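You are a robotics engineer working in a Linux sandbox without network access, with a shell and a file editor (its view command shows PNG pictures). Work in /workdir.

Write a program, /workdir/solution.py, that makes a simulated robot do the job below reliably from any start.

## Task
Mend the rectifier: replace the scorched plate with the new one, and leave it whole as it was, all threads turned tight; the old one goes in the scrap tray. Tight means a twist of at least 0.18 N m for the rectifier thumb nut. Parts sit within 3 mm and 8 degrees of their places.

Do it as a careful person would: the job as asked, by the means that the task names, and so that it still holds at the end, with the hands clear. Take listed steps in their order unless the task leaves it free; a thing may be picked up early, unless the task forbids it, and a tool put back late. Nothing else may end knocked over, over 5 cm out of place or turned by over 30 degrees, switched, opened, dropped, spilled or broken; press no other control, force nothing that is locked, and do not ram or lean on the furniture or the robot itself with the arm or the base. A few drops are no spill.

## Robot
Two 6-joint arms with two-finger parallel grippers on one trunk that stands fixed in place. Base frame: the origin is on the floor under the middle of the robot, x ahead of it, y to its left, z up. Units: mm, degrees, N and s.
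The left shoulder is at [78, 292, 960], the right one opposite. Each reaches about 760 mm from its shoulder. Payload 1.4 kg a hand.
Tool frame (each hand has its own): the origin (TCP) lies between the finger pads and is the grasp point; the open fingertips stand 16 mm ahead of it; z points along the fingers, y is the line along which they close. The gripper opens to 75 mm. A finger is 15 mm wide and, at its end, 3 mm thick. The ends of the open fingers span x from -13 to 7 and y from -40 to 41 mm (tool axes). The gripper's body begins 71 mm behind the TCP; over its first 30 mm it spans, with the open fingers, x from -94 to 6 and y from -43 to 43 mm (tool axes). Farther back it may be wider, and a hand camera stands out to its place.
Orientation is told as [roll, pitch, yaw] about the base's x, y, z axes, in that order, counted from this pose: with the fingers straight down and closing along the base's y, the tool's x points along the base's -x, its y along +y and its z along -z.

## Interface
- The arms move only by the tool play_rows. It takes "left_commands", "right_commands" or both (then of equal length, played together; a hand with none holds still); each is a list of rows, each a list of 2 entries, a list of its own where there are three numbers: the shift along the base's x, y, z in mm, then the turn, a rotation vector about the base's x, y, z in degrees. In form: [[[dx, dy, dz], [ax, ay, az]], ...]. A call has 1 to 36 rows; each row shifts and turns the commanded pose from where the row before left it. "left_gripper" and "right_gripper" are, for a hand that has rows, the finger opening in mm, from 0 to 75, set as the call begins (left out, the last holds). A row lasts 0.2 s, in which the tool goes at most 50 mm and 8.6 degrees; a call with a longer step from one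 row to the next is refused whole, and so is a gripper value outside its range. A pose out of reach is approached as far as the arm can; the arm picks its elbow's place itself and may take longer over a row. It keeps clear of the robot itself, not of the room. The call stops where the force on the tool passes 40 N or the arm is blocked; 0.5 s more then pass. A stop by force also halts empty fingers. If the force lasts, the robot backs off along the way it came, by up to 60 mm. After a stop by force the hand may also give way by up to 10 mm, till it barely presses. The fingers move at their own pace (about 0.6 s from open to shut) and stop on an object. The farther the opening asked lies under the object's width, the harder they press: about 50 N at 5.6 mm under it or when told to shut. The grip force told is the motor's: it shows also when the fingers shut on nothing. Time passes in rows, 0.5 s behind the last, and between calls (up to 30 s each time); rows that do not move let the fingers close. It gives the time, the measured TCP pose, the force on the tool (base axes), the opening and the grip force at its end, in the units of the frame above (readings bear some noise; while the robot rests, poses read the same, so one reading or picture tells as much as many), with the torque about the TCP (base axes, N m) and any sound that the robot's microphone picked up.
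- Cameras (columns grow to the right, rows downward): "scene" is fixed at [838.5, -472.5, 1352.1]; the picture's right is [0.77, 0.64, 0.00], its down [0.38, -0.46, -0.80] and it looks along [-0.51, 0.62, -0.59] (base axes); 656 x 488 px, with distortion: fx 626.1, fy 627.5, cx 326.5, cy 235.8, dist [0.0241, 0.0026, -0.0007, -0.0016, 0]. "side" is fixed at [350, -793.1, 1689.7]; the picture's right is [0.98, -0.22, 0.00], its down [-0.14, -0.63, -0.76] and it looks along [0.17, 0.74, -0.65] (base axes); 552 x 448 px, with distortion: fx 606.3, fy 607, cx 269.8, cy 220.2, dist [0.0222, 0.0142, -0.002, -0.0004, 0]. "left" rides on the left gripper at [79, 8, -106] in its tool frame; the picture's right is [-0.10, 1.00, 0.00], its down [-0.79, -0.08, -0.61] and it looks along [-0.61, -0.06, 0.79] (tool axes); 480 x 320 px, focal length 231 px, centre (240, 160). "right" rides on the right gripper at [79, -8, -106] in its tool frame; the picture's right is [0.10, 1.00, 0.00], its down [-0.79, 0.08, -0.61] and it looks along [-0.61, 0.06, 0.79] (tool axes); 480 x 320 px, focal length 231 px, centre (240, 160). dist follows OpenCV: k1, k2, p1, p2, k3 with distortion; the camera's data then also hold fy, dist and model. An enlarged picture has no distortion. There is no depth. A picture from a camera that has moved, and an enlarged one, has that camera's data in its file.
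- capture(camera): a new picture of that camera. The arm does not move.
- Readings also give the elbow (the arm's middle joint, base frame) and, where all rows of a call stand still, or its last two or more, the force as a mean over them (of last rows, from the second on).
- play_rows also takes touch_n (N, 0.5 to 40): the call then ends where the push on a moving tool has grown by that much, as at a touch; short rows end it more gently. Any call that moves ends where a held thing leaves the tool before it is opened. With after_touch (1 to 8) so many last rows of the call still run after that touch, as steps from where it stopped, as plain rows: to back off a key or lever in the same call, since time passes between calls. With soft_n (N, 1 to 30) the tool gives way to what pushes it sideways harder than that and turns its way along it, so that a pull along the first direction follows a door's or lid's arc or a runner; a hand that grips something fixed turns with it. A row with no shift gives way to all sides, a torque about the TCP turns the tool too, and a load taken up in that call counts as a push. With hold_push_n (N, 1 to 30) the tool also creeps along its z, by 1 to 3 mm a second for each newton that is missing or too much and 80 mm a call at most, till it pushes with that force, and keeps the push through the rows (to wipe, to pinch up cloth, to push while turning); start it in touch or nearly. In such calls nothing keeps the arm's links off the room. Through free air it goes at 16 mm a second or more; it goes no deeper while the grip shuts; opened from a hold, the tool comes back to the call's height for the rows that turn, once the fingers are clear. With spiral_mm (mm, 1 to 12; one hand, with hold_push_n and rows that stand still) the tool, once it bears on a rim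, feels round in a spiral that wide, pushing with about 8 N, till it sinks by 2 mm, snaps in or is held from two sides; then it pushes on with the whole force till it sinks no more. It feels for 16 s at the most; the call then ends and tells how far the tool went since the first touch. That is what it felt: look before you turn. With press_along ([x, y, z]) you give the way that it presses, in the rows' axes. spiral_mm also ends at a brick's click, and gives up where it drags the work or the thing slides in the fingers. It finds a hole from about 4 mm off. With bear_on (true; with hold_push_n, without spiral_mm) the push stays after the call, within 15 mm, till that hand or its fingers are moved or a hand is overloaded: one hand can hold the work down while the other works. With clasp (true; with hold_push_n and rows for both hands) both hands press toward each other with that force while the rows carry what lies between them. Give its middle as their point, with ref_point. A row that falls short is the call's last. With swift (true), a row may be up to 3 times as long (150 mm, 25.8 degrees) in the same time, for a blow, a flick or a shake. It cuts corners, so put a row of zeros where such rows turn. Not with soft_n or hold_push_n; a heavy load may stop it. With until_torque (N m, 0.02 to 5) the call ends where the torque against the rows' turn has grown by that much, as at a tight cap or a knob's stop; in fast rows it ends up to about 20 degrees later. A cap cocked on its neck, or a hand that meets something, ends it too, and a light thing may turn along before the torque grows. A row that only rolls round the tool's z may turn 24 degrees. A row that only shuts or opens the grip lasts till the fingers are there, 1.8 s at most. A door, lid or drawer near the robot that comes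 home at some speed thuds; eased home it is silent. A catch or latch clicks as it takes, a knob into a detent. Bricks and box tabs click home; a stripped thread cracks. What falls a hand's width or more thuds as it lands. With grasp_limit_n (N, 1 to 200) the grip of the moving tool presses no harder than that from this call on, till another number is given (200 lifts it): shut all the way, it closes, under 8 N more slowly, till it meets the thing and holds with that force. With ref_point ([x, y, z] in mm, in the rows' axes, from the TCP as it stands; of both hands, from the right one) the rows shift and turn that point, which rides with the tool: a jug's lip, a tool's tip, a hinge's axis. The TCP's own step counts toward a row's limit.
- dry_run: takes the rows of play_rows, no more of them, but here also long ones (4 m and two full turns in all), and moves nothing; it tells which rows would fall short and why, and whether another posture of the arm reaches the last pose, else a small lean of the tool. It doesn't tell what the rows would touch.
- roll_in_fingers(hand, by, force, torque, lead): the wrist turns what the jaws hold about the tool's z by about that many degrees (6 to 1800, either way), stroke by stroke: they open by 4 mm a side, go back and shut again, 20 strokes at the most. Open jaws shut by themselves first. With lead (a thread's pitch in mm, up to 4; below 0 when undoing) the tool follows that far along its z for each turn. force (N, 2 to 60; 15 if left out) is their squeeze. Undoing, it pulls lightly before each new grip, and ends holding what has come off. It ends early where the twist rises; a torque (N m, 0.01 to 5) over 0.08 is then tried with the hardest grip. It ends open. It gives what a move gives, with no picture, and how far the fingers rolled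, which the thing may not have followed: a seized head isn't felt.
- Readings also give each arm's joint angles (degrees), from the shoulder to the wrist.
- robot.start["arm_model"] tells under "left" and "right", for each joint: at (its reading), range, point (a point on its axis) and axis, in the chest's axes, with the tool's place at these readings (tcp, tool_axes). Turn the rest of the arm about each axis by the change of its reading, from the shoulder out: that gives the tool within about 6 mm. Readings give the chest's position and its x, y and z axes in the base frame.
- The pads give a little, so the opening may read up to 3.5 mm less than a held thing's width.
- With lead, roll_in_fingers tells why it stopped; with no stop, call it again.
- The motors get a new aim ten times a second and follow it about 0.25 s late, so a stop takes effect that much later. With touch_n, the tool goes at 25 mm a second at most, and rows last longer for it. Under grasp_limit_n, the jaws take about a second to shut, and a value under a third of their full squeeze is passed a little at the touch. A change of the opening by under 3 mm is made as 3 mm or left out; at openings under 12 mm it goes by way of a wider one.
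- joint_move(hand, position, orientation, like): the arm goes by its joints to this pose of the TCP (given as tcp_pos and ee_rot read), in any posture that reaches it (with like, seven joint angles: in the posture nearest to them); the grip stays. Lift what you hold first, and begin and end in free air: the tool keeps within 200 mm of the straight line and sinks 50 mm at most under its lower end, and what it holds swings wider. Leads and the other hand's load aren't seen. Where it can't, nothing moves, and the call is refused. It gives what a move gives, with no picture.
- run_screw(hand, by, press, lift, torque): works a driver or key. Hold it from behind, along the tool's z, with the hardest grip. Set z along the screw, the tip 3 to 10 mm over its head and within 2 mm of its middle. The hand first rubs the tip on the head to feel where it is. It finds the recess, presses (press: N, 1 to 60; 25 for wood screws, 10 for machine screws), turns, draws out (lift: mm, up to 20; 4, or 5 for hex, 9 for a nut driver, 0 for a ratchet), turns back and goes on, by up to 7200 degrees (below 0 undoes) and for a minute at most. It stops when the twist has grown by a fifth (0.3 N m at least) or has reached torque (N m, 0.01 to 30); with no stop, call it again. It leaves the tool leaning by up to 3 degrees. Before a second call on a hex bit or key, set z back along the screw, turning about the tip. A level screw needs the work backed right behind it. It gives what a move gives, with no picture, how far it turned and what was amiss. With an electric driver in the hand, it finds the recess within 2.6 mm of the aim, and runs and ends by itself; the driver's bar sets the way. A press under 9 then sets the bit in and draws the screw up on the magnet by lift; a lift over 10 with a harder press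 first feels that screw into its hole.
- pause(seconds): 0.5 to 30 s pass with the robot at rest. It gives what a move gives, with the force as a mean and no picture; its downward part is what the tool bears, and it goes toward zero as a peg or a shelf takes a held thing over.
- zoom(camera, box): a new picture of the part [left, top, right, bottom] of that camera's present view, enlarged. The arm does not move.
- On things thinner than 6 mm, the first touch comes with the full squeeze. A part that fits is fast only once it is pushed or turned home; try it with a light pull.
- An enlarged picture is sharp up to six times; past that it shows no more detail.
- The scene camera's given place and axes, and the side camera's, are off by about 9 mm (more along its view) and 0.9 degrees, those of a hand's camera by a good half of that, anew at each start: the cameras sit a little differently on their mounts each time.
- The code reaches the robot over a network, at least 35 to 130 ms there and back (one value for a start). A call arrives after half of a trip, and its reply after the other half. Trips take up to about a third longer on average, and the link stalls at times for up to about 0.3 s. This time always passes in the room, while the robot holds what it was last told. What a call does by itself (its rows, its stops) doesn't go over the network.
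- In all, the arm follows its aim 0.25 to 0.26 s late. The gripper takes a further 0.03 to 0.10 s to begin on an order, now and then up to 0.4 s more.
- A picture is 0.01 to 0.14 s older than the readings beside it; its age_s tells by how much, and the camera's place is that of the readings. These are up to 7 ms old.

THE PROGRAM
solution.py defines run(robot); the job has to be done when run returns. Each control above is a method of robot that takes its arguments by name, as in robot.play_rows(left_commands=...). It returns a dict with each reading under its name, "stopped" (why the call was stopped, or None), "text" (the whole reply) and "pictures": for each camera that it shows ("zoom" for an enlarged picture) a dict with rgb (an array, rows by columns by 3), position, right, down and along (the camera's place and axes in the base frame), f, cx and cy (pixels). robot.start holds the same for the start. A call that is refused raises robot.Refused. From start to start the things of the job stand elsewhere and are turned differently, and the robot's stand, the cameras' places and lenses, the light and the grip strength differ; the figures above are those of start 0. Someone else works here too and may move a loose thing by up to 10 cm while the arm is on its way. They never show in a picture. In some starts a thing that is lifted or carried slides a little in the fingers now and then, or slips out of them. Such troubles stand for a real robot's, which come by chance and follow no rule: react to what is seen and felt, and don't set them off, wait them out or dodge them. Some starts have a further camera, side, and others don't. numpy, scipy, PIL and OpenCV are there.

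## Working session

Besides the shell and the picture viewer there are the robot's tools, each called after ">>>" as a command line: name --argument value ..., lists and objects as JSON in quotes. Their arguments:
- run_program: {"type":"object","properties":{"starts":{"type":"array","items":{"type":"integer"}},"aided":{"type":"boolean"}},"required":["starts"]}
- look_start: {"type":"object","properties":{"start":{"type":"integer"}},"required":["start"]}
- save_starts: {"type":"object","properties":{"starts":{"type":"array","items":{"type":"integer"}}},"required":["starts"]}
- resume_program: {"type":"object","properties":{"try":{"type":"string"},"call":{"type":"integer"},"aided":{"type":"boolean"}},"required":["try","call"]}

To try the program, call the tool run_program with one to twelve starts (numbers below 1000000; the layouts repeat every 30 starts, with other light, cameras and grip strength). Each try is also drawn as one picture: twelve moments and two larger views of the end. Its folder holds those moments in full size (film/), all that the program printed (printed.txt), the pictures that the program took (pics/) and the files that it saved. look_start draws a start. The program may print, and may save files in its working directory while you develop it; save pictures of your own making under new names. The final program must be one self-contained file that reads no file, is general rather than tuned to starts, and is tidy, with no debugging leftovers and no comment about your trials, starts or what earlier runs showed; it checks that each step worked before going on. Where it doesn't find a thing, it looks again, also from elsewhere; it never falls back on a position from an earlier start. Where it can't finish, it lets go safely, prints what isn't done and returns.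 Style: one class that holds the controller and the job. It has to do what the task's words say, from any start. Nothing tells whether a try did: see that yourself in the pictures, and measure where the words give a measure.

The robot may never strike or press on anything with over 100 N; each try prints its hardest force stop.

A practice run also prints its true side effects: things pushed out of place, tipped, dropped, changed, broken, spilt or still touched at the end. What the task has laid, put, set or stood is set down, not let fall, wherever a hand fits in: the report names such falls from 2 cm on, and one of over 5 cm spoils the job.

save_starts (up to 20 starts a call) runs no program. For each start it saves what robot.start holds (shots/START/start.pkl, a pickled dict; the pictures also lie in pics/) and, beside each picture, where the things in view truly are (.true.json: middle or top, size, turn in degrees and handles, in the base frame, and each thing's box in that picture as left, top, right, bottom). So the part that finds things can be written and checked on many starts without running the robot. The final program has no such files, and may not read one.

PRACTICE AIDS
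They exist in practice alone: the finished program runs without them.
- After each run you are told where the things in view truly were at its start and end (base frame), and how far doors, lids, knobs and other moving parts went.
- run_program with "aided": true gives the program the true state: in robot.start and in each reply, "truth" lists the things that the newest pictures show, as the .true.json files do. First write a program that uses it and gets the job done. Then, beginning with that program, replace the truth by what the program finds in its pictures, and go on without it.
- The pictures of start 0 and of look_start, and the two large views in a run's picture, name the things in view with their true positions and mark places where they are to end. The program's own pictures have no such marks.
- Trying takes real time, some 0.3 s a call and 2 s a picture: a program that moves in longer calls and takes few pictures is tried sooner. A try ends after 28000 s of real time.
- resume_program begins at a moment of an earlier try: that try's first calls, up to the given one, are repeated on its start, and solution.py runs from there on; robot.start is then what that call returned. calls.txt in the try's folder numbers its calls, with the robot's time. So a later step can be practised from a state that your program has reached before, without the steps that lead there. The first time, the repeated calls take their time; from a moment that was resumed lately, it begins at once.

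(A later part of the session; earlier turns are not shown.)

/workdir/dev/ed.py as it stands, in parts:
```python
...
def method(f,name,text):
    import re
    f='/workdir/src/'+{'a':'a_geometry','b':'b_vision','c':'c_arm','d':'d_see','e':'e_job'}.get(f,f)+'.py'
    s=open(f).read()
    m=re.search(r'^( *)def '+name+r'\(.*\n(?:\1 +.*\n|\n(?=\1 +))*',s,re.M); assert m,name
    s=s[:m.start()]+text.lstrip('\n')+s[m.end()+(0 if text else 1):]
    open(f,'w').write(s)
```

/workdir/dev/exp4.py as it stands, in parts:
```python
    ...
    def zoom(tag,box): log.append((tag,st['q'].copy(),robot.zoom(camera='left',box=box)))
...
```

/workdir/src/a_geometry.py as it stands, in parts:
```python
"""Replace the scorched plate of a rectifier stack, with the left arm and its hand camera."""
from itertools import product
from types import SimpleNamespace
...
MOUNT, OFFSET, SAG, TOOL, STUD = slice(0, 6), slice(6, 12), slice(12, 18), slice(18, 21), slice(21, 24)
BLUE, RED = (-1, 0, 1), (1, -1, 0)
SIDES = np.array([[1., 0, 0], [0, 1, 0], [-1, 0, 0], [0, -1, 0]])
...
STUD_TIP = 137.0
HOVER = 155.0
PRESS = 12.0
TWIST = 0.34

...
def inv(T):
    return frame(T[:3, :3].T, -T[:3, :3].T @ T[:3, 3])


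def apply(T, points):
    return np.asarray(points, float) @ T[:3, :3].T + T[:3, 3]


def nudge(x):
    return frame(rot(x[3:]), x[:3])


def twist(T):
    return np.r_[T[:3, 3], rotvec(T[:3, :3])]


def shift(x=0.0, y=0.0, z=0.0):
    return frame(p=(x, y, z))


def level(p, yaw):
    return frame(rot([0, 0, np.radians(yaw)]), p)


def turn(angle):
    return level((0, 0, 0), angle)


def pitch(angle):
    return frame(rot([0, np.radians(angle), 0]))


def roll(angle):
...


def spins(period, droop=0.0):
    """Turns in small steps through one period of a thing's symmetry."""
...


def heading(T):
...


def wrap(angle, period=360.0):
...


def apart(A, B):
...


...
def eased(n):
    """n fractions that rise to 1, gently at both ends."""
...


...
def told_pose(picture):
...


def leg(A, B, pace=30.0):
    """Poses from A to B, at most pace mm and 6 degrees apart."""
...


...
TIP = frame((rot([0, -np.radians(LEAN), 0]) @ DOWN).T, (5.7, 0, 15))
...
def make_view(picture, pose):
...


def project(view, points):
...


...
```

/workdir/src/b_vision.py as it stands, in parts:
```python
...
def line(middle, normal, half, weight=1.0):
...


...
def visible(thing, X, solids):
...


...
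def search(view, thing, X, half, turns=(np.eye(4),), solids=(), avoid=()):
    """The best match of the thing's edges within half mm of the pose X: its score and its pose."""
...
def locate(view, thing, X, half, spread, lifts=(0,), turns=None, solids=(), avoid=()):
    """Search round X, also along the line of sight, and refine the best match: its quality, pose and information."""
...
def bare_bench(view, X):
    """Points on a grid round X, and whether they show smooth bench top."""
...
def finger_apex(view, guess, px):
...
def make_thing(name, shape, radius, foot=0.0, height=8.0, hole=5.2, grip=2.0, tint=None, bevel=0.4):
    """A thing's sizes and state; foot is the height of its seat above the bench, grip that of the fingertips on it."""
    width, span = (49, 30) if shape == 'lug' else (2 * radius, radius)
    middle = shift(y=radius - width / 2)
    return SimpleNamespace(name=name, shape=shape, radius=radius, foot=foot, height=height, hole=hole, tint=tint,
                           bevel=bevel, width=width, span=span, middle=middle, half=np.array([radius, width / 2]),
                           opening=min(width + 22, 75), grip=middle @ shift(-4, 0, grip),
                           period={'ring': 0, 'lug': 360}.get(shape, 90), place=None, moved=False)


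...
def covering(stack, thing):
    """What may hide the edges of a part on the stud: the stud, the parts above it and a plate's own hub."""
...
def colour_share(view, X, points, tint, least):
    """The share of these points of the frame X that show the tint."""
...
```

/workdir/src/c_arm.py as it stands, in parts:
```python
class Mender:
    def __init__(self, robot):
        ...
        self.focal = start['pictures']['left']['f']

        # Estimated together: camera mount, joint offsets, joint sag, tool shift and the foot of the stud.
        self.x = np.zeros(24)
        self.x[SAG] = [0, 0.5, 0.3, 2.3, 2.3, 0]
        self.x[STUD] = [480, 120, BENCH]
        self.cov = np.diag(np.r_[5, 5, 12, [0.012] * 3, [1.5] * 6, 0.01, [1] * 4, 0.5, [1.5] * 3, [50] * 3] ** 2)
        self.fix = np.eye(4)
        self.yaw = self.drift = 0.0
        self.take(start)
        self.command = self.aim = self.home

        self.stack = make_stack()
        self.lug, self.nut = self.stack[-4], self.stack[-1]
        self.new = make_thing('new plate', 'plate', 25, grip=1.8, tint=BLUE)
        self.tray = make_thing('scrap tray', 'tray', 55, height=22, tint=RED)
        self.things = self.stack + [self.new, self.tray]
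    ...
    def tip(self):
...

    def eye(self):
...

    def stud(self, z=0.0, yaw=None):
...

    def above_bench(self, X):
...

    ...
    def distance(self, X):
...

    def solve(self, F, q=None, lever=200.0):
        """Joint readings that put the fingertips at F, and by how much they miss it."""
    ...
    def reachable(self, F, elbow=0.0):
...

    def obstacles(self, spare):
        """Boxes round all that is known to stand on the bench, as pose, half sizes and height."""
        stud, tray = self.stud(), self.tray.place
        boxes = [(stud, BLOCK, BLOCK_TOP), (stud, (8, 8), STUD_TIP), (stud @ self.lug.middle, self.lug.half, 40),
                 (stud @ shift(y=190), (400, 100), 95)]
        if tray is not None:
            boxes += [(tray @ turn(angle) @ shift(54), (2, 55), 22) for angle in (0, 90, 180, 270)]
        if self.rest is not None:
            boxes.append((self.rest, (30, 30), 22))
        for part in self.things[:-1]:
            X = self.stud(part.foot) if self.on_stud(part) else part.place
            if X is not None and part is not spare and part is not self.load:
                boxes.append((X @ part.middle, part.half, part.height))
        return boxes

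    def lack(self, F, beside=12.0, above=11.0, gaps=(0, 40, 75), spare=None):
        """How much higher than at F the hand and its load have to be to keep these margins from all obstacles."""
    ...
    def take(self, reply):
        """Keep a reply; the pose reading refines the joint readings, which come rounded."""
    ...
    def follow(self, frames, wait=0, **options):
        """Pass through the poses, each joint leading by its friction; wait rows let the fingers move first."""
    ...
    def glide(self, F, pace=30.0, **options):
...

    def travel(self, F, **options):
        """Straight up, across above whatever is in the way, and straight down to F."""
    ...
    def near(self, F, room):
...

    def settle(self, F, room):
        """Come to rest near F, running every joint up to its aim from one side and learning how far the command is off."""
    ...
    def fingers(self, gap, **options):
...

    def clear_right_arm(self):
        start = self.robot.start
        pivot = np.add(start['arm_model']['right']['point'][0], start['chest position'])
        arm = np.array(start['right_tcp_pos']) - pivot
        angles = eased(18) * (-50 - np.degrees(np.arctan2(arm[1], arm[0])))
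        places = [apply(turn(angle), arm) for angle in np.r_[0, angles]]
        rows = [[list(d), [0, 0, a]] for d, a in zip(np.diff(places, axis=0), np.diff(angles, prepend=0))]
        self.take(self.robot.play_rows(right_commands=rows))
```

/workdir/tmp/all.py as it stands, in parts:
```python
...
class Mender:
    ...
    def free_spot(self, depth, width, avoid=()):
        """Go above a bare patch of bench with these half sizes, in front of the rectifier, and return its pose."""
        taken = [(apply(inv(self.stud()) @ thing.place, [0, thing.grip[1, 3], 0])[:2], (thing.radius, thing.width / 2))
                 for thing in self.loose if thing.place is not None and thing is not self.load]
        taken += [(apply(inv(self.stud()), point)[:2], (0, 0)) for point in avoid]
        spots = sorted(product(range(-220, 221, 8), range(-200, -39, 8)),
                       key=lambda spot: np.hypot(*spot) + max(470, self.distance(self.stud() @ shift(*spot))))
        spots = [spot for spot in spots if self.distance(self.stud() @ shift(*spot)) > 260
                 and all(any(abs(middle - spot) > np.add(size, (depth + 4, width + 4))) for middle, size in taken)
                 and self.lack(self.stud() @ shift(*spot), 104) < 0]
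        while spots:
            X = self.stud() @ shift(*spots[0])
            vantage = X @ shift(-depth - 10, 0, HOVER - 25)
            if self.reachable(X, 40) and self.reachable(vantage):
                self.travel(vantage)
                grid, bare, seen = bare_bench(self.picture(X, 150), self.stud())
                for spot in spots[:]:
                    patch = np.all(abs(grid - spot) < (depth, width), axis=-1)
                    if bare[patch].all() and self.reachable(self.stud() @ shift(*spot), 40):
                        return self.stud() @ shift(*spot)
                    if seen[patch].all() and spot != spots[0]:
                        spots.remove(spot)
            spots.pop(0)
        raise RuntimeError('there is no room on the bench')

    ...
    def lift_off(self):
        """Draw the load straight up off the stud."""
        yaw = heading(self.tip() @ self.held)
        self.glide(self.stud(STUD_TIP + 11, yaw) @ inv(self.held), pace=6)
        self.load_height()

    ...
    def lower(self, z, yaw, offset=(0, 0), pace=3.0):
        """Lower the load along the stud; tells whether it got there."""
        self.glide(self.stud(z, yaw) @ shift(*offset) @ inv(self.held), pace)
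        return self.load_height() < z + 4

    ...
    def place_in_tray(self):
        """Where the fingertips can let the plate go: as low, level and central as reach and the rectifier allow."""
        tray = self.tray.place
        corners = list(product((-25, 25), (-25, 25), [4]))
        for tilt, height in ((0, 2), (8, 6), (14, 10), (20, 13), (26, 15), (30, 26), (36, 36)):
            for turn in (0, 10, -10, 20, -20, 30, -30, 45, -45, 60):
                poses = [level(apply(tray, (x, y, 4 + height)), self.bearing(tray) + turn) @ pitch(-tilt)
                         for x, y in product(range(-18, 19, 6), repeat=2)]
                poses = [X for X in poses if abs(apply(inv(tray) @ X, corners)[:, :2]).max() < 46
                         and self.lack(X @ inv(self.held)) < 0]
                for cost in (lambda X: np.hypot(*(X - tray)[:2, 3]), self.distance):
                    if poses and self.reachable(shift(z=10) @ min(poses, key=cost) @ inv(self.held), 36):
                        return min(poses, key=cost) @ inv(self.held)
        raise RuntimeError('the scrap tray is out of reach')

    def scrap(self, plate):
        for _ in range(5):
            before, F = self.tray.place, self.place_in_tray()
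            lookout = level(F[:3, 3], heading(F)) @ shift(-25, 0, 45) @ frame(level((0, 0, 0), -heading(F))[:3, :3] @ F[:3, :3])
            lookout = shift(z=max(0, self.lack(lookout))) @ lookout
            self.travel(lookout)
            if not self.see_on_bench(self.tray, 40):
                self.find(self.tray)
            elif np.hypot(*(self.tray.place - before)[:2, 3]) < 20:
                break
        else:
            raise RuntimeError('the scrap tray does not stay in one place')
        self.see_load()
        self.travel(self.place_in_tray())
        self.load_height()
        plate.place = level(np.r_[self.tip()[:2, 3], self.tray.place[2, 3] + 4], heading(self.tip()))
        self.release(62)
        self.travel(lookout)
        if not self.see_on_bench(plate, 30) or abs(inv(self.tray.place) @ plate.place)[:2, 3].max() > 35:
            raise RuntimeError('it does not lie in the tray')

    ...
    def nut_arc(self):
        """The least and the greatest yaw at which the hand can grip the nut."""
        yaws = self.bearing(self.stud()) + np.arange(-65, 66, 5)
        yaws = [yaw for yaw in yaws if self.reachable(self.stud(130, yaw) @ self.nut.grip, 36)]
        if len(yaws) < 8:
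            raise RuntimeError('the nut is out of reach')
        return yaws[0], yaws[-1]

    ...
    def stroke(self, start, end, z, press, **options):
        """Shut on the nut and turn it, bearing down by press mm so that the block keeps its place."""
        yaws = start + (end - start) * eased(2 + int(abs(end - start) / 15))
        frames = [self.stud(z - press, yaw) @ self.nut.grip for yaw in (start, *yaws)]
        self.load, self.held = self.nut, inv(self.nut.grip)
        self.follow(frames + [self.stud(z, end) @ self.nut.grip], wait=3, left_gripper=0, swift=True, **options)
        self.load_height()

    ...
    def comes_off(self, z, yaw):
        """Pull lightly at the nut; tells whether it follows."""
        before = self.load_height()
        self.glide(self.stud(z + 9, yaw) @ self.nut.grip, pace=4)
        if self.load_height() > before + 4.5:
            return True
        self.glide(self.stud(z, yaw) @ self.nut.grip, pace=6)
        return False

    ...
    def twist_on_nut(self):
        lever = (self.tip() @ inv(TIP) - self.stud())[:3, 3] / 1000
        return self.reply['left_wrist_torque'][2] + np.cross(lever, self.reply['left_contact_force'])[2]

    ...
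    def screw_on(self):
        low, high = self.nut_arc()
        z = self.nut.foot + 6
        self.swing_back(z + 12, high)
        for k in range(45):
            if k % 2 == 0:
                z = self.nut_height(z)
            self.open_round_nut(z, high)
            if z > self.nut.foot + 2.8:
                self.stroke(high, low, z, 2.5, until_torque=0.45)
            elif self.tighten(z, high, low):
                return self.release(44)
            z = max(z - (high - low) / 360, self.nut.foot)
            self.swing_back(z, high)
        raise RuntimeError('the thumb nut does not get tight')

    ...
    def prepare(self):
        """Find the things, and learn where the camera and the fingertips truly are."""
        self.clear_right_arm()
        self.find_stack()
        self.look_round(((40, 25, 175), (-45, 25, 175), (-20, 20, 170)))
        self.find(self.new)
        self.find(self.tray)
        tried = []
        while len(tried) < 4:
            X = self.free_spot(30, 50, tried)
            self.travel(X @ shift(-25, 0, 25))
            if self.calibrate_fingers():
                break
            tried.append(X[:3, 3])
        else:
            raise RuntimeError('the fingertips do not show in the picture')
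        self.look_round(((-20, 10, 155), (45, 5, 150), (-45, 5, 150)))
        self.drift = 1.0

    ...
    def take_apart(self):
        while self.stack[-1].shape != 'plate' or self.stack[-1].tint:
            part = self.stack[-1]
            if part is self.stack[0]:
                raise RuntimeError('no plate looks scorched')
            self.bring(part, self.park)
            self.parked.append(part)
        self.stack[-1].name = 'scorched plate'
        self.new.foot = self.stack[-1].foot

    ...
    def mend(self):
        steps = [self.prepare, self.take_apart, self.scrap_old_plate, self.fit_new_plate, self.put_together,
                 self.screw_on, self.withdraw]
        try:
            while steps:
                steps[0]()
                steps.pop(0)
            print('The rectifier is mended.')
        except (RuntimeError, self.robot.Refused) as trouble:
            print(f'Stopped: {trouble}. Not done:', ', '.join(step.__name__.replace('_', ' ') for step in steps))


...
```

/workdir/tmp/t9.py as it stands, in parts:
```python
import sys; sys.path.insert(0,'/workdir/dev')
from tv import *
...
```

```bash
cd /workdir && cat > src/d_see.py <<'E'

    # ---- seeing

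    def picture(self, X, half):
        """An enlarged picture that shows about half mm all round the origin of X."""
        p = apply(inv(self.eye()), X[:3, 3])
        h = int(np.clip(half * self.focal / max(p[2], 1), 26, 160)) // 2 * 2
        size = np.array([1.5 * h, h])
        middle = np.clip([240, 160] + self.focal * p[:2] / max(p[2], 1), size, [480, 320] - size).round()
        reply = self.robot.zoom(camera='left', box=[int(u) for u in np.r_[middle - size, middle + size]])
        return make_view(reply['pictures']['zoom'], self.eye())

    def learn(self, residual, noise):
        """Kalman update from a function of the state that should be zero."""
        x = self.x
        for _ in range(2):
            r = residual(x)
            J = np.array([(residual(x + 1e-4 * e) - r) / 1e-4 for e in np.eye(len(x))]).T
            gain = self.cov @ J.T @ np.linalg.inv(J @ self.cov @ J.T + noise)
            x = self.x - gain @ (r + J @ (self.x - x))
        self.x = x
        self.cov = self.cov - gain @ J @ self.cov

    def calibrate_fingers(self):
        """Find both fingertips in the picture, at two openings, and learn where the camera sits."""
        middles = []
        for gap in (60, 30):
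            self.fingers(gap)
            view = self.picture(self.tip(), gap / 3 + 16)
            half = self.gap / 2 + 1.63
            tips = apply(inv(view.pose) @ self.tip(), [[0, -half, 0], [0, half, 0]])
            rays = [np.r_[(finger_apex(view, project(view, p), view.f / p[2]) - view.centre) / view.f, 1] for p in tips]
            depths = np.linalg.lstsq(np.c_[-rays[0], rays[1]], tips[1] - tips[0], rcond=None)[0]
            middles.append((depths[0] * rays[0] + depths[1] * rays[1]) / 2)
        if np.linalg.norm(middles[0] - middles[1]) > 2.5:
            return False
        seen = 0.75 * middles[0] + 0.25 * middles[1]
        self.learn(lambda x: apply(self.mount @ nudge(x[MOUNT]), seen) - TIP[:3, 3], 0.05 ** 2 * np.eye(3))
        return True

    def on_stud(self, part):
        return any(other is part for other in self.stack)

    def top_plate(self):
        return [part for part in self.stack if part.shape == 'plate'][-1]

    def locate_top_plate(self, view, guess, half):
        """The uppermost plate's pose and information matrix, or None. It is scorched if its frame is not blue."""
        plate, lifts = self.top_plate(), np.linspace(-0.4, 0.4, 5) * half
        known, rim = plate.tint, np.vstack([line(n * 22.5 + [0, 0, 5], n, 20)[:, :3] for n in SIDES])
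        for plate.tint in (BLUE, None) if known and not plate.moved and half < 20 else (known,):
            quality, X, H = locate(view, plate, guess, half, (20, 20, 0.1), lifts, solids=covering(self.stack, plate))
            if quality > 0.58 if plate.tint else quality > 0.66 and colour_share(view, X, rim, BLUE, 0.4) < 0.2:
                return X, H
        plate.tint = known
        return None

    def sight_stack(self, half=4.0):
        """Measure the stud by the uppermost plate on it, and return the picture."""
        plate = self.top_plate()
        self.fix = np.eye(4)
        for reach in (half, 16):
            view = self.picture(self.stud(plate.foot + 14), 36 + reach)
            found = self.locate_top_plate(view, self.stud(plate.foot), reach)
            if found:
                break
        else:
            raise RuntimeError('the stack is not where it was')
        X, H = found
        seen, yaw = inv(view.pose) @ X, heading(X)

        def residual(x):
            return twist(inv(seen) @ inv(self.camera(self.q, x)) @ level(x[STUD] + [0, 0, plate.foot], yaw))

        local = np.diag([0.9, 0.9, 0.9, 0.005, 0.005, 1.0]) ** 2
        noise = np.linalg.inv(H) + local
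        self.cov[STUD, STUD] += np.diag([1, 1, 0]) * (self.calibrated * max(1, apart(X, self.stud()) / 3)) ** 2
        self.learn(residual, noise)
        error = local @ np.linalg.solve(noise, residual(self.x))
        self.fix = shift(*apply(turn(yaw), error[:3]))
        view.pose = self.eye()
        if not plate.moved:
            self.yaw += wrap(heading(view.pose @ seen) - self.yaw, 90)
        return view

    def stack_guesses(self):
        plate = self.top_plate()
        middle = self.stud(plate.foot, 0)
        for camera in ('scene', 'side'):
            if camera in self.robot.start['pictures']:
                picture = self.robot.capture(camera=camera)['pictures'][camera]
                view, avoid = make_view(picture, told_pose(picture)), []
                for _ in range(2):
                    X = search(view, plate, middle, 260, spins(90), covering(self.stack, plate), avoid)[1]
                    avoid.append((X[:3, 3], 50))
                    yield X
        for x, y in product((0, -110), (0, -110, 110)):
            yield shift(x, y) @ middle

    def find_stack(self):
        """Try likely places with the hand camera till the top plate shows; the red lug tells the stack's front."""
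        plate = self.top_plate()
        for guess in self.stack_guesses():
            guess = level(guess[:3, 3], self.bearing(guess))
            vantage = self.first_in_reach(guess @ shift(-back, 0, 200 - plate.foot) for back in (70, 100, 130))
            if vantage is None:
                continue
            self.travel(vantage)
            found = self.locate_top_plate(self.picture(guess, 90), guess, 80)
            if found and abs(found[0] - guess)[2, 3] < 45:
                self.x[STUD] = found[0][:3, 3] - [0, 0, plate.foot]
                self.cov[STUD, STUD] += 50 ** 2 * np.eye(3)
                self.yaw += wrap(heading(found[0]) - self.yaw, 90)
                view = self.sight_stack(12)
                if self.on_stud(self.lug):
                    self.yaw += max((0, 90, 180, -90), key=lambda angle: self.lug_match(view, self.yaw + angle))
                return
        raise RuntimeError('the rectifier was not found')

    def lug_match(self, view, yaw):
        X, solids = self.stud(self.lug.foot, yaw), covering(self.stack, self.lug)
        shown = len(visible(self.lug, inv(view.pose) @ X, solids))
        red = colour_share(view, X, [[0, y, 6] for y in (-27, -31, -35)], RED, 0.35)
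        return search(view, self.lug, X, 1, solids=solids)[0] * shown + 20 * red

    def over_stack(self, offset, z, yaw=None, **options):
        """Bring a point of the hand above the stud and measure the stack, which may have been moved."""
        self.travel(self.stud(z, yaw) @ offset, **options)
        try:
            return self.sight_stack()
        except RuntimeError:
            self.find_stack()
            self.travel(self.stud(z, yaw) @ offset)
            return self.sight_stack(12)

    def see_on_stud(self, view, part):
        """The level pose of a part anywhere between its seat and the stud's tip, or None. A free lug droops."""
        solids, matches = covering(self.stack, part), []
        turns = spins(part.period, part.droop * all(other.foot <= part.foot for other in self.stack))
        for z in np.arange(part.foot, STUD_TIP, 3.0):
            quality, X, _ = locate(view, part, self.stud(z), 1, (0.7, 3, 0.03), turns=turns, solids=solids)
            if quality > 0.55 and apart(X, self.stud()) < 3 and self.above_bench(X) > part.foot - 3:
                matches.append((quality, z, X))
        if not matches:
            return None
        X = max(matches)[2]
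        return self.stud(self.above_bench(X), self.yaw + wrap(heading(X) - self.yaw, part.period or 1e-9))

    def see_top_part(self, view):
        """The pose of the uppermost part, from this picture or else from a new one."""
        X = self.see_on_stud(view, self.stack[-1])
        X = self.see_on_stud(self.sight_stack(), self.stack[-1]) if X is None else X
        if X is None:
            raise RuntimeError(f'the {self.stack[-1].name} does not show on the stud')
        return X

    def see_load(self):
        """Measure how the load sits between the fingers."""
        load, guess = self.load, self.tip() @ self.held
        for half in (7, 10):
            view = self.picture(guess @ load.middle @ shift(z=5), load.span + 7 + half)
            quality, X, _ = locate(view, load, guess, half, (8, 2.5, 0.04, 0.02), (-3, 0, 3), spins(0))
            slide = twist(inv(self.tip()) @ X @ load.grip)
            if quality > 0.55 and np.linalg.norm(slide[:3]) < 7 and np.linalg.norm(slide[3:]) < 0.12:
                self.held = inv(self.tip()) @ X
                return
        raise RuntimeError(f'the {load.name} has shifted in the fingers')

    def lookalikes(self, thing):
        """The places and sizes of the known things that this one could be mistaken for."""
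        known = [(other.place[:3, 3], other.radius) for other in self.things if other.place is not None
                 and other is not thing and other is not self.tray and thing.tint in (None, other.tint)]
        if self.rest is not None and not thing.tint:
            known.append((self.rest[:3, 3], 30))
        return known + [(self.x[STUD], 25)]

    def see_on_bench(self, thing, guess, half, lifts=(0,), least=0.6, avoid=()):
        """Look for a thing within half mm of a guess; if it is there, its place is renewed."""
        view = self.picture(guess @ shift(z=5), min(half + thing.span + 6, 120))
        quality, X, _ = locate(view, thing, guess, half, (20, 4, 0.02), lifts, avoid=[*self.lookalikes(thing), *avoid])
        if quality < least - 0.1 * (apart(X, guess) < 8) - 0.2 * (thing is self.tray and half < 100):
            return False
        if abs(self.above_bench(X)) < 7:
            ray = view.pose[:3, 3] - X[:3, 3]
            X = shift(*-0.6 * self.above_bench(X) * ray / ray[2]) @ X
        thing.place = thing.last = level(X[:3, 3], heading(X))
        if thing is self.new and not thing.moved and self.above_bench(X) > 10:
            self.rest = shift(z=-self.above_bench(X)) @ thing.place
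        return True

    def see_near(self, thing, half=20):
        """Look for a thing at its place, and then again farther round it."""
        return any(self.see_on_bench(thing, thing.place, reach, (-6, 0, 6)) for reach in (half, 60))

    def look_closely(self, thing):
        """Go as near to a thing's place as the surroundings allow and look for it."""
        X = level(thing.place[:3, 3], self.bearing(thing.place))
        vantages = (X @ shift(-back, 0, 45) for back in (25, 60, 100, 140, -20))
        vantage = self.first_in_reach(shift(z=max(0, self.lack(F))) @ F for F in vantages)
        if vantage is None:
            return False
        self.travel(vantage)
        return self.see_near(thing, 30)

    def find(self, thing):
        """Search the bench from several sides, beginning where the thing was last seen."""
        last, mistaken = self.stud() if thing.last is None else thing.last, []
        ahead = self.stud(HOVER + 5, self.bearing(self.stud()))
        vantages = [ahead @ shift(x, y) @ pitch(tilt) for x, y, tilt in
                    ((-140, 0, 0), (0, 0, 0), (-130, -130, 0), (0, -130, 0), (-200, 0, 20), (-60, 70, 0))]
        vantages = sorted(filter(self.reachable, vantages), key=lambda F: apart(F @ shift(110), last))
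        for least, vantage in product((0.6, 0.5), vantages):
            self.travel(vantage)
            below = level(np.r_[self.eye()[:2, 3], self.x[STUD][2]], heading(vantage))
            guesses = [below @ shift(x, y) for x, y in product((140, 300), (0, -160, 160))]
            for guess in sorted(guesses, key=lambda X: apart(X, last)):
                if self.see_on_bench(thing, guess, 100, (-8, 0, 8, 16, 24), least, mistaken):
                    if self.look_closely(thing):
                        return
                    mistaken.append((thing.place[:3, 3], 15))
                    thing.place = None
                    self.travel(vantage)
        thing.place = None
        raise RuntimeError(f'the {thing.name} was not found')

    def map_bench(self):
        """List the bare spots in front of the rectifier with the room round each, the handiest first."""
        grid, bare = None, False
        for vantage in filter(self.reachable, [self.stud(HOVER) @ shift(x, -100) for x in (-210, -120, -30)]):
            self.travel(vantage, left_gripper=75)
            grid, shown = bare_bench(self.picture(vantage @ shift(120, 0, -HOVER), 300), self.stud())
            bare = bare | shown
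        if grid is None:
            raise RuntimeError('the bench is out of reach')
        rooms = 2 * cv2.distanceTransform(np.uint8(bare), cv2.DIST_L2, 5)
        spots = [(self.stud() @ shift(x, y), room) for (x, y), room in
                 zip(grid[::4, ::4].reshape(-1, 2), rooms[::4, ::4].ravel()) if y < -40 and room > 20]
        self.spots = sorted((spot for spot in spots if self.distance(spot[0]) > 260), key=lambda spot:
                            apart(spot[0], self.stud()) + max(450, self.distance(spot[0])) + 2 * max(0, 40 - spot[1]))
E
cat > src/e_job.py <<'E'

    # ---- handling parts

    def holding(self):
        return self.load is not None and -3.7 < self.gap - self.load.width < 1

    def load_height(self):
        if not self.holding():
            raise RuntimeError('the part is not in the fingers')
        return self.above_bench(self.tip() @ self.held)

    def grasp(self, part, X, grip):
        self.fingers(0)
        error = (inv(X @ grip) @ self.tip())[:3, 3]
        self.load, self.held = part, shift(-error[0], 0, -error[2]) @ inv(grip)
        if not self.holding() or abs(error[[0, 2]]).max() > 4.5:
            self.release()
            raise RuntimeError(f'the fingers missed the {part.name}')

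    def release(self, gap=None):
        self.fingers(gap or self.load.opening)
        self.load = None

    def lift_off(self):
        """Draw the load straight up off the stud."""
        yaw = heading(self.tip() @ self.held)
        self.glide(self.stud(STUD_TIP + 11, yaw) @ inv(self.held), pace=6)
        self.load_height()

    def take_off(self, part):
        self.part = part
        if part is self.nut:
            self.unscrew()
        else:
            view = self.over_stack(turn(part.approach) @ part.grip, HOVER - 5, left_gripper=part.opening)
            X = self.see_top_part(view)
            z = self.above_bench(X) if self.above_bench(X) > part.foot + 3.5 else part.foot - 0.5
            lie = turn(heading(X) + part.approach) @ part.middle @ roll(part.droop) @ inv(part.middle)
            self.glide(self.stud(z + 14, 0) @ lie @ part.grip, pace=15)
            self.sight_stack()
            X = self.stud(z, 0) @ lie
            self.reach(X @ part.grip, (1.6, 2.0, 1.3))
            self.grasp(part, X, part.grip)
        self.stack.pop()
        part.moved = True
        self.lift_off()

    def way_to_grip(self, part):
        """The part's pose, turned by its symmetry, and a grip and an opening with which the hand gets at it."""
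        X = level(part.place[:3, 3], heading(part.place) if part.period else self.yaw)
        poses = sorted((X @ turn(angle) for angle in range(0, 360, part.period or 15)),
                       key=lambda X: abs(wrap(heading(X) - self.yaw)))
        grips = [part.grip, part.middle @ turn(180) @ inv(part.middle) @ part.grip][:1 + (part is self.lug)]
        openings = ((part.opening, 6), (part.width + 11, 2))
        for tilt, (gap, margin), grip, X in product((0, 12, -10, 25), openings, grips, poses):
            F = X @ grip @ pitch(tilt)
            if self.lack(F, margin, -1, [gap], part) <= 0 and self.reachable(F) and self.reachable(shift(z=22) @ F):
                return X, grip @ pitch(tilt), gap
        raise RuntimeError(f'the hand cannot get at the {part.name}')

    def pick_up(self, part):
        """Take a part from the bench; one that can only be had in an awkward grip is first moved to a free spot."""
        for _ in range(8):
            self.part = part
            if part.place is None:
                self.find(part)
            X, grip, gap = self.way_to_grip(part)
            self.travel(shift(z=22) @ X @ grip, left_gripper=gap)
            if not self.see_near(part):
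                part.place = None
                continue
            X = level(part.place[:3, 3], heading(X) + wrap(heading(inv(X) @ part.place), part.period or 1e-9))
            if not self.near(shift(z=22) @ X @ grip, (6, 6, 8)):
                continue
            self.reach(shift(z=5) @ X @ grip, (1.6, 2.0, 2.0))
            self.glide(X @ grip, pace=3)
            self.grasp(part, X, grip)
            part.moved, part.place = True, None
            if np.allclose(grip, part.grip):
                return
            self.park(part)
        raise RuntimeError(f'the {part.name} does not stay in one place')

    def parking_pose(self, part):
        """The hand's pose for laying the load on the handiest free spot, turned like the stack if the wrist allows."""
        for (margin, elbow), (spot, room) in product(((12, 50), (4, 30)), self.spots):
            if room > part.opening / 2 + margin / 3:
                bearing = self.bearing(spot)
                yaw = bearing + np.clip(wrap(self.yaw - heading(self.held) - bearing), -95, 95) + heading(self.held)
                F = level(spot[:3, 3], yaw) @ inv(part.middle) @ inv(self.held)
                if self.lack(F, margin, -1, [part.opening]) <= 0 and self.reachable(F, elbow):
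                    return shift(z=max(1.0, 2 - self.above_bench(F))) @ F
        raise RuntimeError('there is no room on the bench')

    def park(self, part):
        F = self.parking_pose(part)
        self.travel(F)
        if self.load_height() > 7:
            self.spots = [spot for spot in self.spots if apart(spot[0], F) > 60]
            raise RuntimeError('something lies in the way')
        X = self.tip() @ self.held
        part.place = part.last = level(np.r_[X[:2, 3], self.x[STUD][2]], heading(X))
        self.release()
        self.glide(shift(z=22) @ self.tip(), pace=12)
        if not self.see_near(part, 12):
            part.place = None
            raise RuntimeError(f'the {part.name} does not lie where it was put')
        self.part = None

    def lower(self, z, yaw, offset=(0, 0), pace=3.0):
        """Lower the load along the stud; tells whether it got there."""
        self.glide(self.stud(z, yaw) @ shift(*offset) @ inv(self.held), pace)
        return self.load_height() < z + 4

    def put_on(self, part):
        for offset in ((0, 0), (0, 0), (1.5, 0), (-1.5, 0), (0, 1.5), (0, -1.5), (3, 0), (-3, 0)):
            self.over_stack(turn(part.approach) @ inv(self.held), STUD_TIP + 13)
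            self.see_load()
            yaw = self.yaw + part.approach
            self.settle(self.stud(STUD_TIP + 5, yaw) @ shift(*offset) @ inv(self.held), (1.1, 1.1, 3.5))
            if self.lower(STUD_TIP - 8, yaw, offset):
                break
            self.lift_off()
        else:
            raise RuntimeError(f'the {part.name} does not go onto the stud')
        seat = part.foot + THREAD * (part is self.nut)
        for z in np.linspace(STUD_TIP - 8, seat, 2 + int((STUD_TIP - 8 - seat) / 14))[1:]:
            if not any(self.lower(z, yaw, offset, 4) for offset in ((0, 0), (2, 0), (0, 2), (-2, 0), (0, -2), (0, 0))):
                raise RuntimeError(f'the {part.name} sticks on the stud')
        self.stack.append(part)
        self.release()
        self.glide(shift(z=16) @ self.tip(), pace=12)
        self.check_seat(part, self.see_top_part(self.sight_stack()))

    def check_seat(self, part, X):
        self.part = None
        if self.above_bench(X) > part.foot + THREAD * (part is self.nut) + 4 or abs(heading(X @ turn(-self.yaw))) > 4:
            self.askew = part
            raise RuntimeError(f'the {part.name} does not sit right')

    def pose_in_tray(self):
        """Where the fingertips can let the plate go: as low, level and central as reach and the rectifier allow."""
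        tray, corners = self.tray.place, list(product((-25, 25), (-25, 25), [4]))
        slopes = ((0, 2), (8, 6), (14, 10), (20, 13), (26, 15), (30, 26), (36, 36))
        for (tilt, height), angle in product(slopes, (0, 10, -10, 20, -20, 30, -30, 45, -45, 60)):
            places = [level(apply(tray, (x, y, 4 + height)), self.bearing(tray) + angle) @ pitch(-tilt)
                      for x, y in product(range(-18, 19, 6), repeat=2)]
            poses = [X @ inv(self.held) for X in places if abs(apply(inv(tray) @ X, corners)[:, :2]).max() < 46]
            poses = [F for F in poses if self.lack(F, 6, 0, [58]) <= 0]
            for cost in (lambda F: apart(F @ self.held, tray), self.distance):
                if poses and self.reachable(shift(z=10) @ min(poses, key=cost), 36):
                    return min(poses, key=cost)
        raise RuntimeError('the scrap tray is out of reach')

    def scrap(self, plate):
        for _ in range(5):
            before = self.tray.place
            vantage = shift(z=55) @ self.pose_in_tray() @ shift(-25)
            vantage = shift(z=max(0, self.lack(vantage))) @ vantage
            self.travel(vantage)
            if not self.see_near(self.tray, 40):
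                self.find(self.tray)
            elif apart(self.tray.place, before) < 20:
                break
        else:
            raise RuntimeError('the scrap tray does not stay in one place')
        self.see_load()
        self.travel(self.pose_in_tray())
        self.load_height()
        X = self.tip() @ self.held
        plate.place = plate.last = level(np.r_[X[:2, 3], self.tray.place[2, 3] + 4], heading(X))
        self.release(58)
        self.travel(vantage)
        if not (self.see_near(plate, 30) and self.in_tray(plate)):
            plate.place = None
            raise RuntimeError('the scorched plate does not show in the tray')
        self.part = None

    def in_tray(self, plate):
        return plate.place is not None and abs(inv(self.tray.place) @ plate.place)[:2, 3].max() < 35

    def bring(self, part, deliver):
        """Take a part from wherever it is and deliver it."""
        if self.on_stud(part):
            self.take_off(part)
        else:
            self.pick_up(part)
        deliver(part)
        self.troubles = 0

    def let_go(self):
        """Empty the hand: a part that is off the stud is first laid on the bench."""
        if self.holding() and not self.on_stud(self.load):
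            if apart(self.tip(), self.stud()) < 25:
                self.lift_off()
            self.park(self.load)
        elif self.load:
            self.load.last = self.tip()
            self.release()

    def recover(self):
        """After a trouble, empty the hand and find out where the part in work has got to."""
        self.let_go()
        part = self.part
        if part is None or part.place is not None:
            return
        self.stack = [other for other in self.stack if other is not part]
        self.travel(self.stud(HOVER) @ turn(part.approach) @ part.grip, left_gripper=part.opening)
        X = self.see_on_stud(self.picture(self.stud(part.foot + 20), 50), part)
        if X is None:
            self.over_stack(part.grip, HOVER)
            X = self.see_on_stud(self.picture(self.stud(part.foot + 20), 50), part)
        if X is None:
            self.find(part)
        else:
            self.stack.append(part)
            self.check_seat(part, X)

    # ---- the thumb nut

    def nut_arc(self):
        """The least and the greatest yaw at which the hand can grip the nut."""
        yaws = self.bearing(self.stud()) + np.arange(-65, 66, 5)
        for elbow in (44, 30):
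            arc = [yaw for yaw in yaws if self.reachable(self.stud(130, yaw) @ self.nut.grip, elbow)]
            if len(arc) > 12:
                return arc[0], arc[-1]
        raise RuntimeError('the thumb nut is out of reach')

    def nut_height(self):
        return self.above_bench(self.see_top_part(self.sight_stack()))

    def swing(self, z, end):
        """Open the fingers and swing them round the nut to this yaw."""
        start, self.load = heading(self.tip()), None
        yaws = start + wrap(end - start) * eased(2 + int(abs(wrap(end - start)) / 18))
        self.follow([self.stud(z, yaw) @ self.nut.grip for yaw in yaws], wait=3, left_gripper=44, swift=True)

    def stroke(self, start, end, z, press, **options):
        """Shut on the nut and turn it, bearing down by press mm so that the block keeps its place."""
        yaws = start + (end - start) * eased(2 + int(abs(end - start) / 15))
        frames = [self.stud(z - press, yaw) @ self.nut.grip for yaw in (start, *yaws)]
        self.load, self.held = self.nut, inv(self.nut.grip)
        self.follow(frames + [self.stud(z, end) @ self.nut.grip], wait=3, left_gripper=0, swift=True, **options)
        self.load_height()

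    def comes_off(self, z, yaw):
        """Pull lightly at the nut; tells whether it follows."""
        before = self.load_height()
        self.glide(self.stud(z + 9, yaw) @ self.nut.grip, pace=4)
        if self.load_height() > before + 4.5:
            return True
        self.glide(self.stud(z, yaw) @ self.nut.grip, pace=6)
        return False

    def unscrew(self):
        self.tight = False
        self.over_stack(self.nut.grip, HOVER - 8, left_gripper=44)
        low, high = self.nut_arc()
        self.swing(HOVER - 12, low)
        for k in range(90):
            if k % 3 == 0:
                z = self.nut_height()
            self.reach(self.stud(z, low) @ self.nut.grip, NUT_ROOM)
            self.stroke(low, high, z, PRESS if k == 0 else 0)
            z = min(z + (high - low) / 360, self.nut.foot + THREAD + 1)
            if z > self.nut.foot + THREAD - 1 and self.comes_off(z, high):
                return
            self.swing(z, low)
        raise RuntimeError('the thumb nut does not come off')

    def twist_on_nut(self):
        lever = (self.tip() @ inv(TIP) - self.stud())[:3, 3] / 1000
        return self.reply['left_wrist_torque'][2] + np.cross(lever, self.reply['left_contact_force'])[2]

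    def tighten(self, z, yaw, end, twists):
        """Turn on step by step, gently and bearing down once the nut resists; tells whether it is well past tight."""
        self.fingers(0)
        self.load, self.held, tight = self.nut, inv(self.nut.grip), False
        while yaw > end + 3 and not tight:
            step, press = (6, PRESS) if max(twists[-3:]) > 0.125 else (20, 2.5)
            frames = [self.stud(z - press, angle) @ self.nut.grip for angle in (yaw, max(yaw - step, end))]
            self.follow(frames[:1] + leg(*frames))
            yaw -= step
            twists.append(self.twist_on_nut())
            tight = twists[-1] > TWIST or np.sum(np.maximum(np.array(twists[-12:]) - 0.15, 0)) > 0.6
        self.load_height()
        self.glide(self.stud(z, heading(self.tip())) @ self.nut.grip, pace=6)
        return tight

    def screw_on(self):
        self.part, twists = self.nut, [0.0]
        self.over_stack(turn(self.nut.approach) @ self.nut.grip, HOVER - 12, left_gripper=44)
        low, high = self.nut_arc()
        self.swing(HOVER - 16, high)
        for k in range(60):
            if k % 2 == 0:
                z = self.nut_height()
            self.reach(self.stud(z, high) @ self.nut.grip, NUT_ROOM)
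            if z > self.nut.foot + 2.8:
                self.stroke(high, low, z, 2.5, until_torque=0.45)
            elif self.tighten(z, high, low, twists):
                self.release(44)
                self.part, self.tight = None, True
                return
            z = max(z - (high - low) / 360, self.nut.foot)
            self.swing(z, high)
        self.askew = self.nut
        raise RuntimeError('the thumb nut does not get tight')

    # ---- the job

    def look_round(self, views):
        for angle, back, z in views:
            yaw = self.bearing(self.stud()) + angle
            if self.reachable(self.stud(z, yaw) @ shift(-back)):
                self.over_stack(shift(-back), z, yaw, left_gripper=60)

    def calibrate(self):
        """Find the rectifier, and learn where the camera and the fingertips truly are."""
        self.find_stack()
        self.look_round(((40, 25, 175), (-45, 25, 175), (-20, 20, 170)))
        self.map_bench()
        tried = []
        for spot, room in self.spots:
            F = spot @ shift(-25, 0, 25)
            if room > 50 and all(apart(spot, X) > 25 for X in tried) and self.lack(F) < 0 and self.reachable(F, 40):
                self.travel(F)
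                if self.calibrate_fingers():
                    break
                tried.append(spot)
        else:
            raise RuntimeError('the fingertips do not show in the picture')
        self.look_round(((-20, 10, 155), (45, 5, 150), (-45, 5, 150)))
        self.calibrated = True

    def survey_bench(self):
        self.find(self.tray)
        self.find(self.new)
        self.map_bench()

    def take_apart(self):
        while self.old is None:
            part = self.part or self.stack[-1]
            if part.shape == 'plate' and not part.tint:
                self.old, self.new.foot, self.whole[len(self.stack) - 1] = part, part.foot, self.new
                part.name = 'scorched plate'
            elif part is self.stack[0]:
                raise RuntimeError('no plate looks scorched')
            else:
                self.bring(part, self.park)

    def scrap_old_plate(self):
        if not self.in_tray(self.old):
            self.bring(self.old, self.scrap)

    def put_together(self):
        while self.on_stud(self.askew):
            self.bring(self.stack[-1], self.park)
        self.askew = None
        for part in self.whole[len(self.stack):]:
            self.bring(part, self.put_on)
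        if not self.tight:
            self.screw_on()
        self.inspect()

    def inspect(self):
        """Check that the nut is down, and that plates and lug face the way of a plate that stayed on the stud."""
        self.over_stack(self.lug.grip, HOVER, left_gripper=60)

    def withdraw(self):
        self.travel(self.stud(HOVER + 30, self.bearing(self.stud())) @ shift(-130), left_gripper=60)

    def mend(self):
        """Work through the steps; after a trouble, recover and take up the same step again."""
        troubles = (RuntimeError, ValueError, cv2.error, self.robot.Refused)
        steps = [self.clear_right_arm, self.calibrate, self.survey_bench, self.take_apart, self.scrap_old_plate,
                 self.put_together, self.withdraw]
        for _ in range(20):
            try:
                self.recover()
                while steps:
                    steps[0]()
                    steps.pop(0)
                print('The rectifier is mended.')
                return
            except troubles as trouble:
                print(f'Trouble: {trouble}')
                self.troubles += 1
                if self.troubles > 5:
                    break
        for step in (self.let_go, self.withdraw):
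            with suppress(*troubles):
                step()
        print('Not done:', ', '.join(step.__name__.replace('_', ' ') for step in steps))


def run(robot):
    Mender(robot).mend()
E
python - <<'E'
import sys; sys.path.insert(0,'/workdir/dev'); from ed import *
sub('a',("from itertools import product","from contextlib import suppress\nfrom itertools import product"),
 ("PRESS = 12.0\nTWIST = 0.34","THREAD = 6.0\nNUT_ROOM = (2.5, 2.5, 2.2)\nPRESS = 12.0\nTWIST = 0.37"))
sub('b',("period={'ring': 0, 'lug': 360}.get(shape, 90), place=None, moved=False)",
 "period={'ring': 0, 'lug': 360}.get(shape, 90), approach=30 * (shape == 'ring'),\n                           droop=7 * (shape == 'lug'), place=None, last=None, moved=False)"))
sub('c',("self.yaw = self.drift = 0.0","self.yaw, self.calibrated = 0.0, False"),
 ("    def obstacles(self, spare):","    def first_in_reach(self, poses):\n        return next(filter(self.reachable, poses), None)\n\n    def obstacles(self, spare):"))
method('c','clear_right_arm','''
    def clear_right_arm(self):
        start = self.robot.start
        pivot = np.add(start['arm_model']['right']['point'][0], start['chest position'])
        arm = np.array(self.reply['right_tcp_pos']) - pivot
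        angles = eased(18) * (-50 - np.degrees(np.arctan2(arm[1], arm[0])))
        places = [apply(turn(angle), arm) for angle in np.r_[0, angles]]
        rows = [[list(d), [0, 0, a]] for d, a in zip(np.diff(places, axis=0), np.diff(angles, prepend=0))]
        self.take(self.robot.play_rows(right_commands=rows))
        if self.reply['stopped']:
            raise RuntimeError(self.reply['stopped'])
''')
E
grep -c "" src/*.py; python -c "
import pickle; s=pickle.load(open('/workdir/shots/0/start.pkl','rb')); print(s.keys())"; head -30 runs/024_start30/calls.txt | cut -c1-200
```

```text
src/a_geometry.py:164
src/b_vision.py:186
src/c_arm.py:241
src/d_see.py:239
src/e_job.py:399
dict_keys(['stopped', 'text', 'clock', 'left_tcp_pos', 'left_ee_rot', 'left_contact_force', 'left_wrist_torque', 'left_finger_gap', 'left_gripper_force', 'left_joint angles', 'left_elbow', 'right_tcp_pos', 'right_ee_rot', 'right_contact_force', 'right_wrist_torque', 'right_finger_gap', 'right_gripper_force', 'right_joint angles', 'right_elbow', 'chest position', 'chest axes', 'pictures', 'arm_model'])
1 4.2 s play_rows
2 4.2 s capture
3 8.9 s play_rows
4 9.0 s zoom
5 13.0 s play_rows
6 13.0 s zoom
7 14.5 s capture
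8 18.2 s play_rows
9 18.2 s zoom
10 19.6 s zoom
11 23.7 s play_rows
12 23.8 s zoom
13 28.7 s play_rows
14 28.8 s zoom
15 31.9 s play_rows
16 32.0 s zoom
17 35.4 s play_rows
18 35.4 s zoom
19 36.7 s zoom
20 39.0 s play_rows
21 39.1 s zoom
22 39.5 s zoom
23 39.9 s zoom
24 43.1 s play_rows
25 43.2 s zoom
26 46.4 s play_rows
27 47.2 s play_rows
28 47.2 s zoom
29 48.2 s play_rows
30 48.3 s zoom
```

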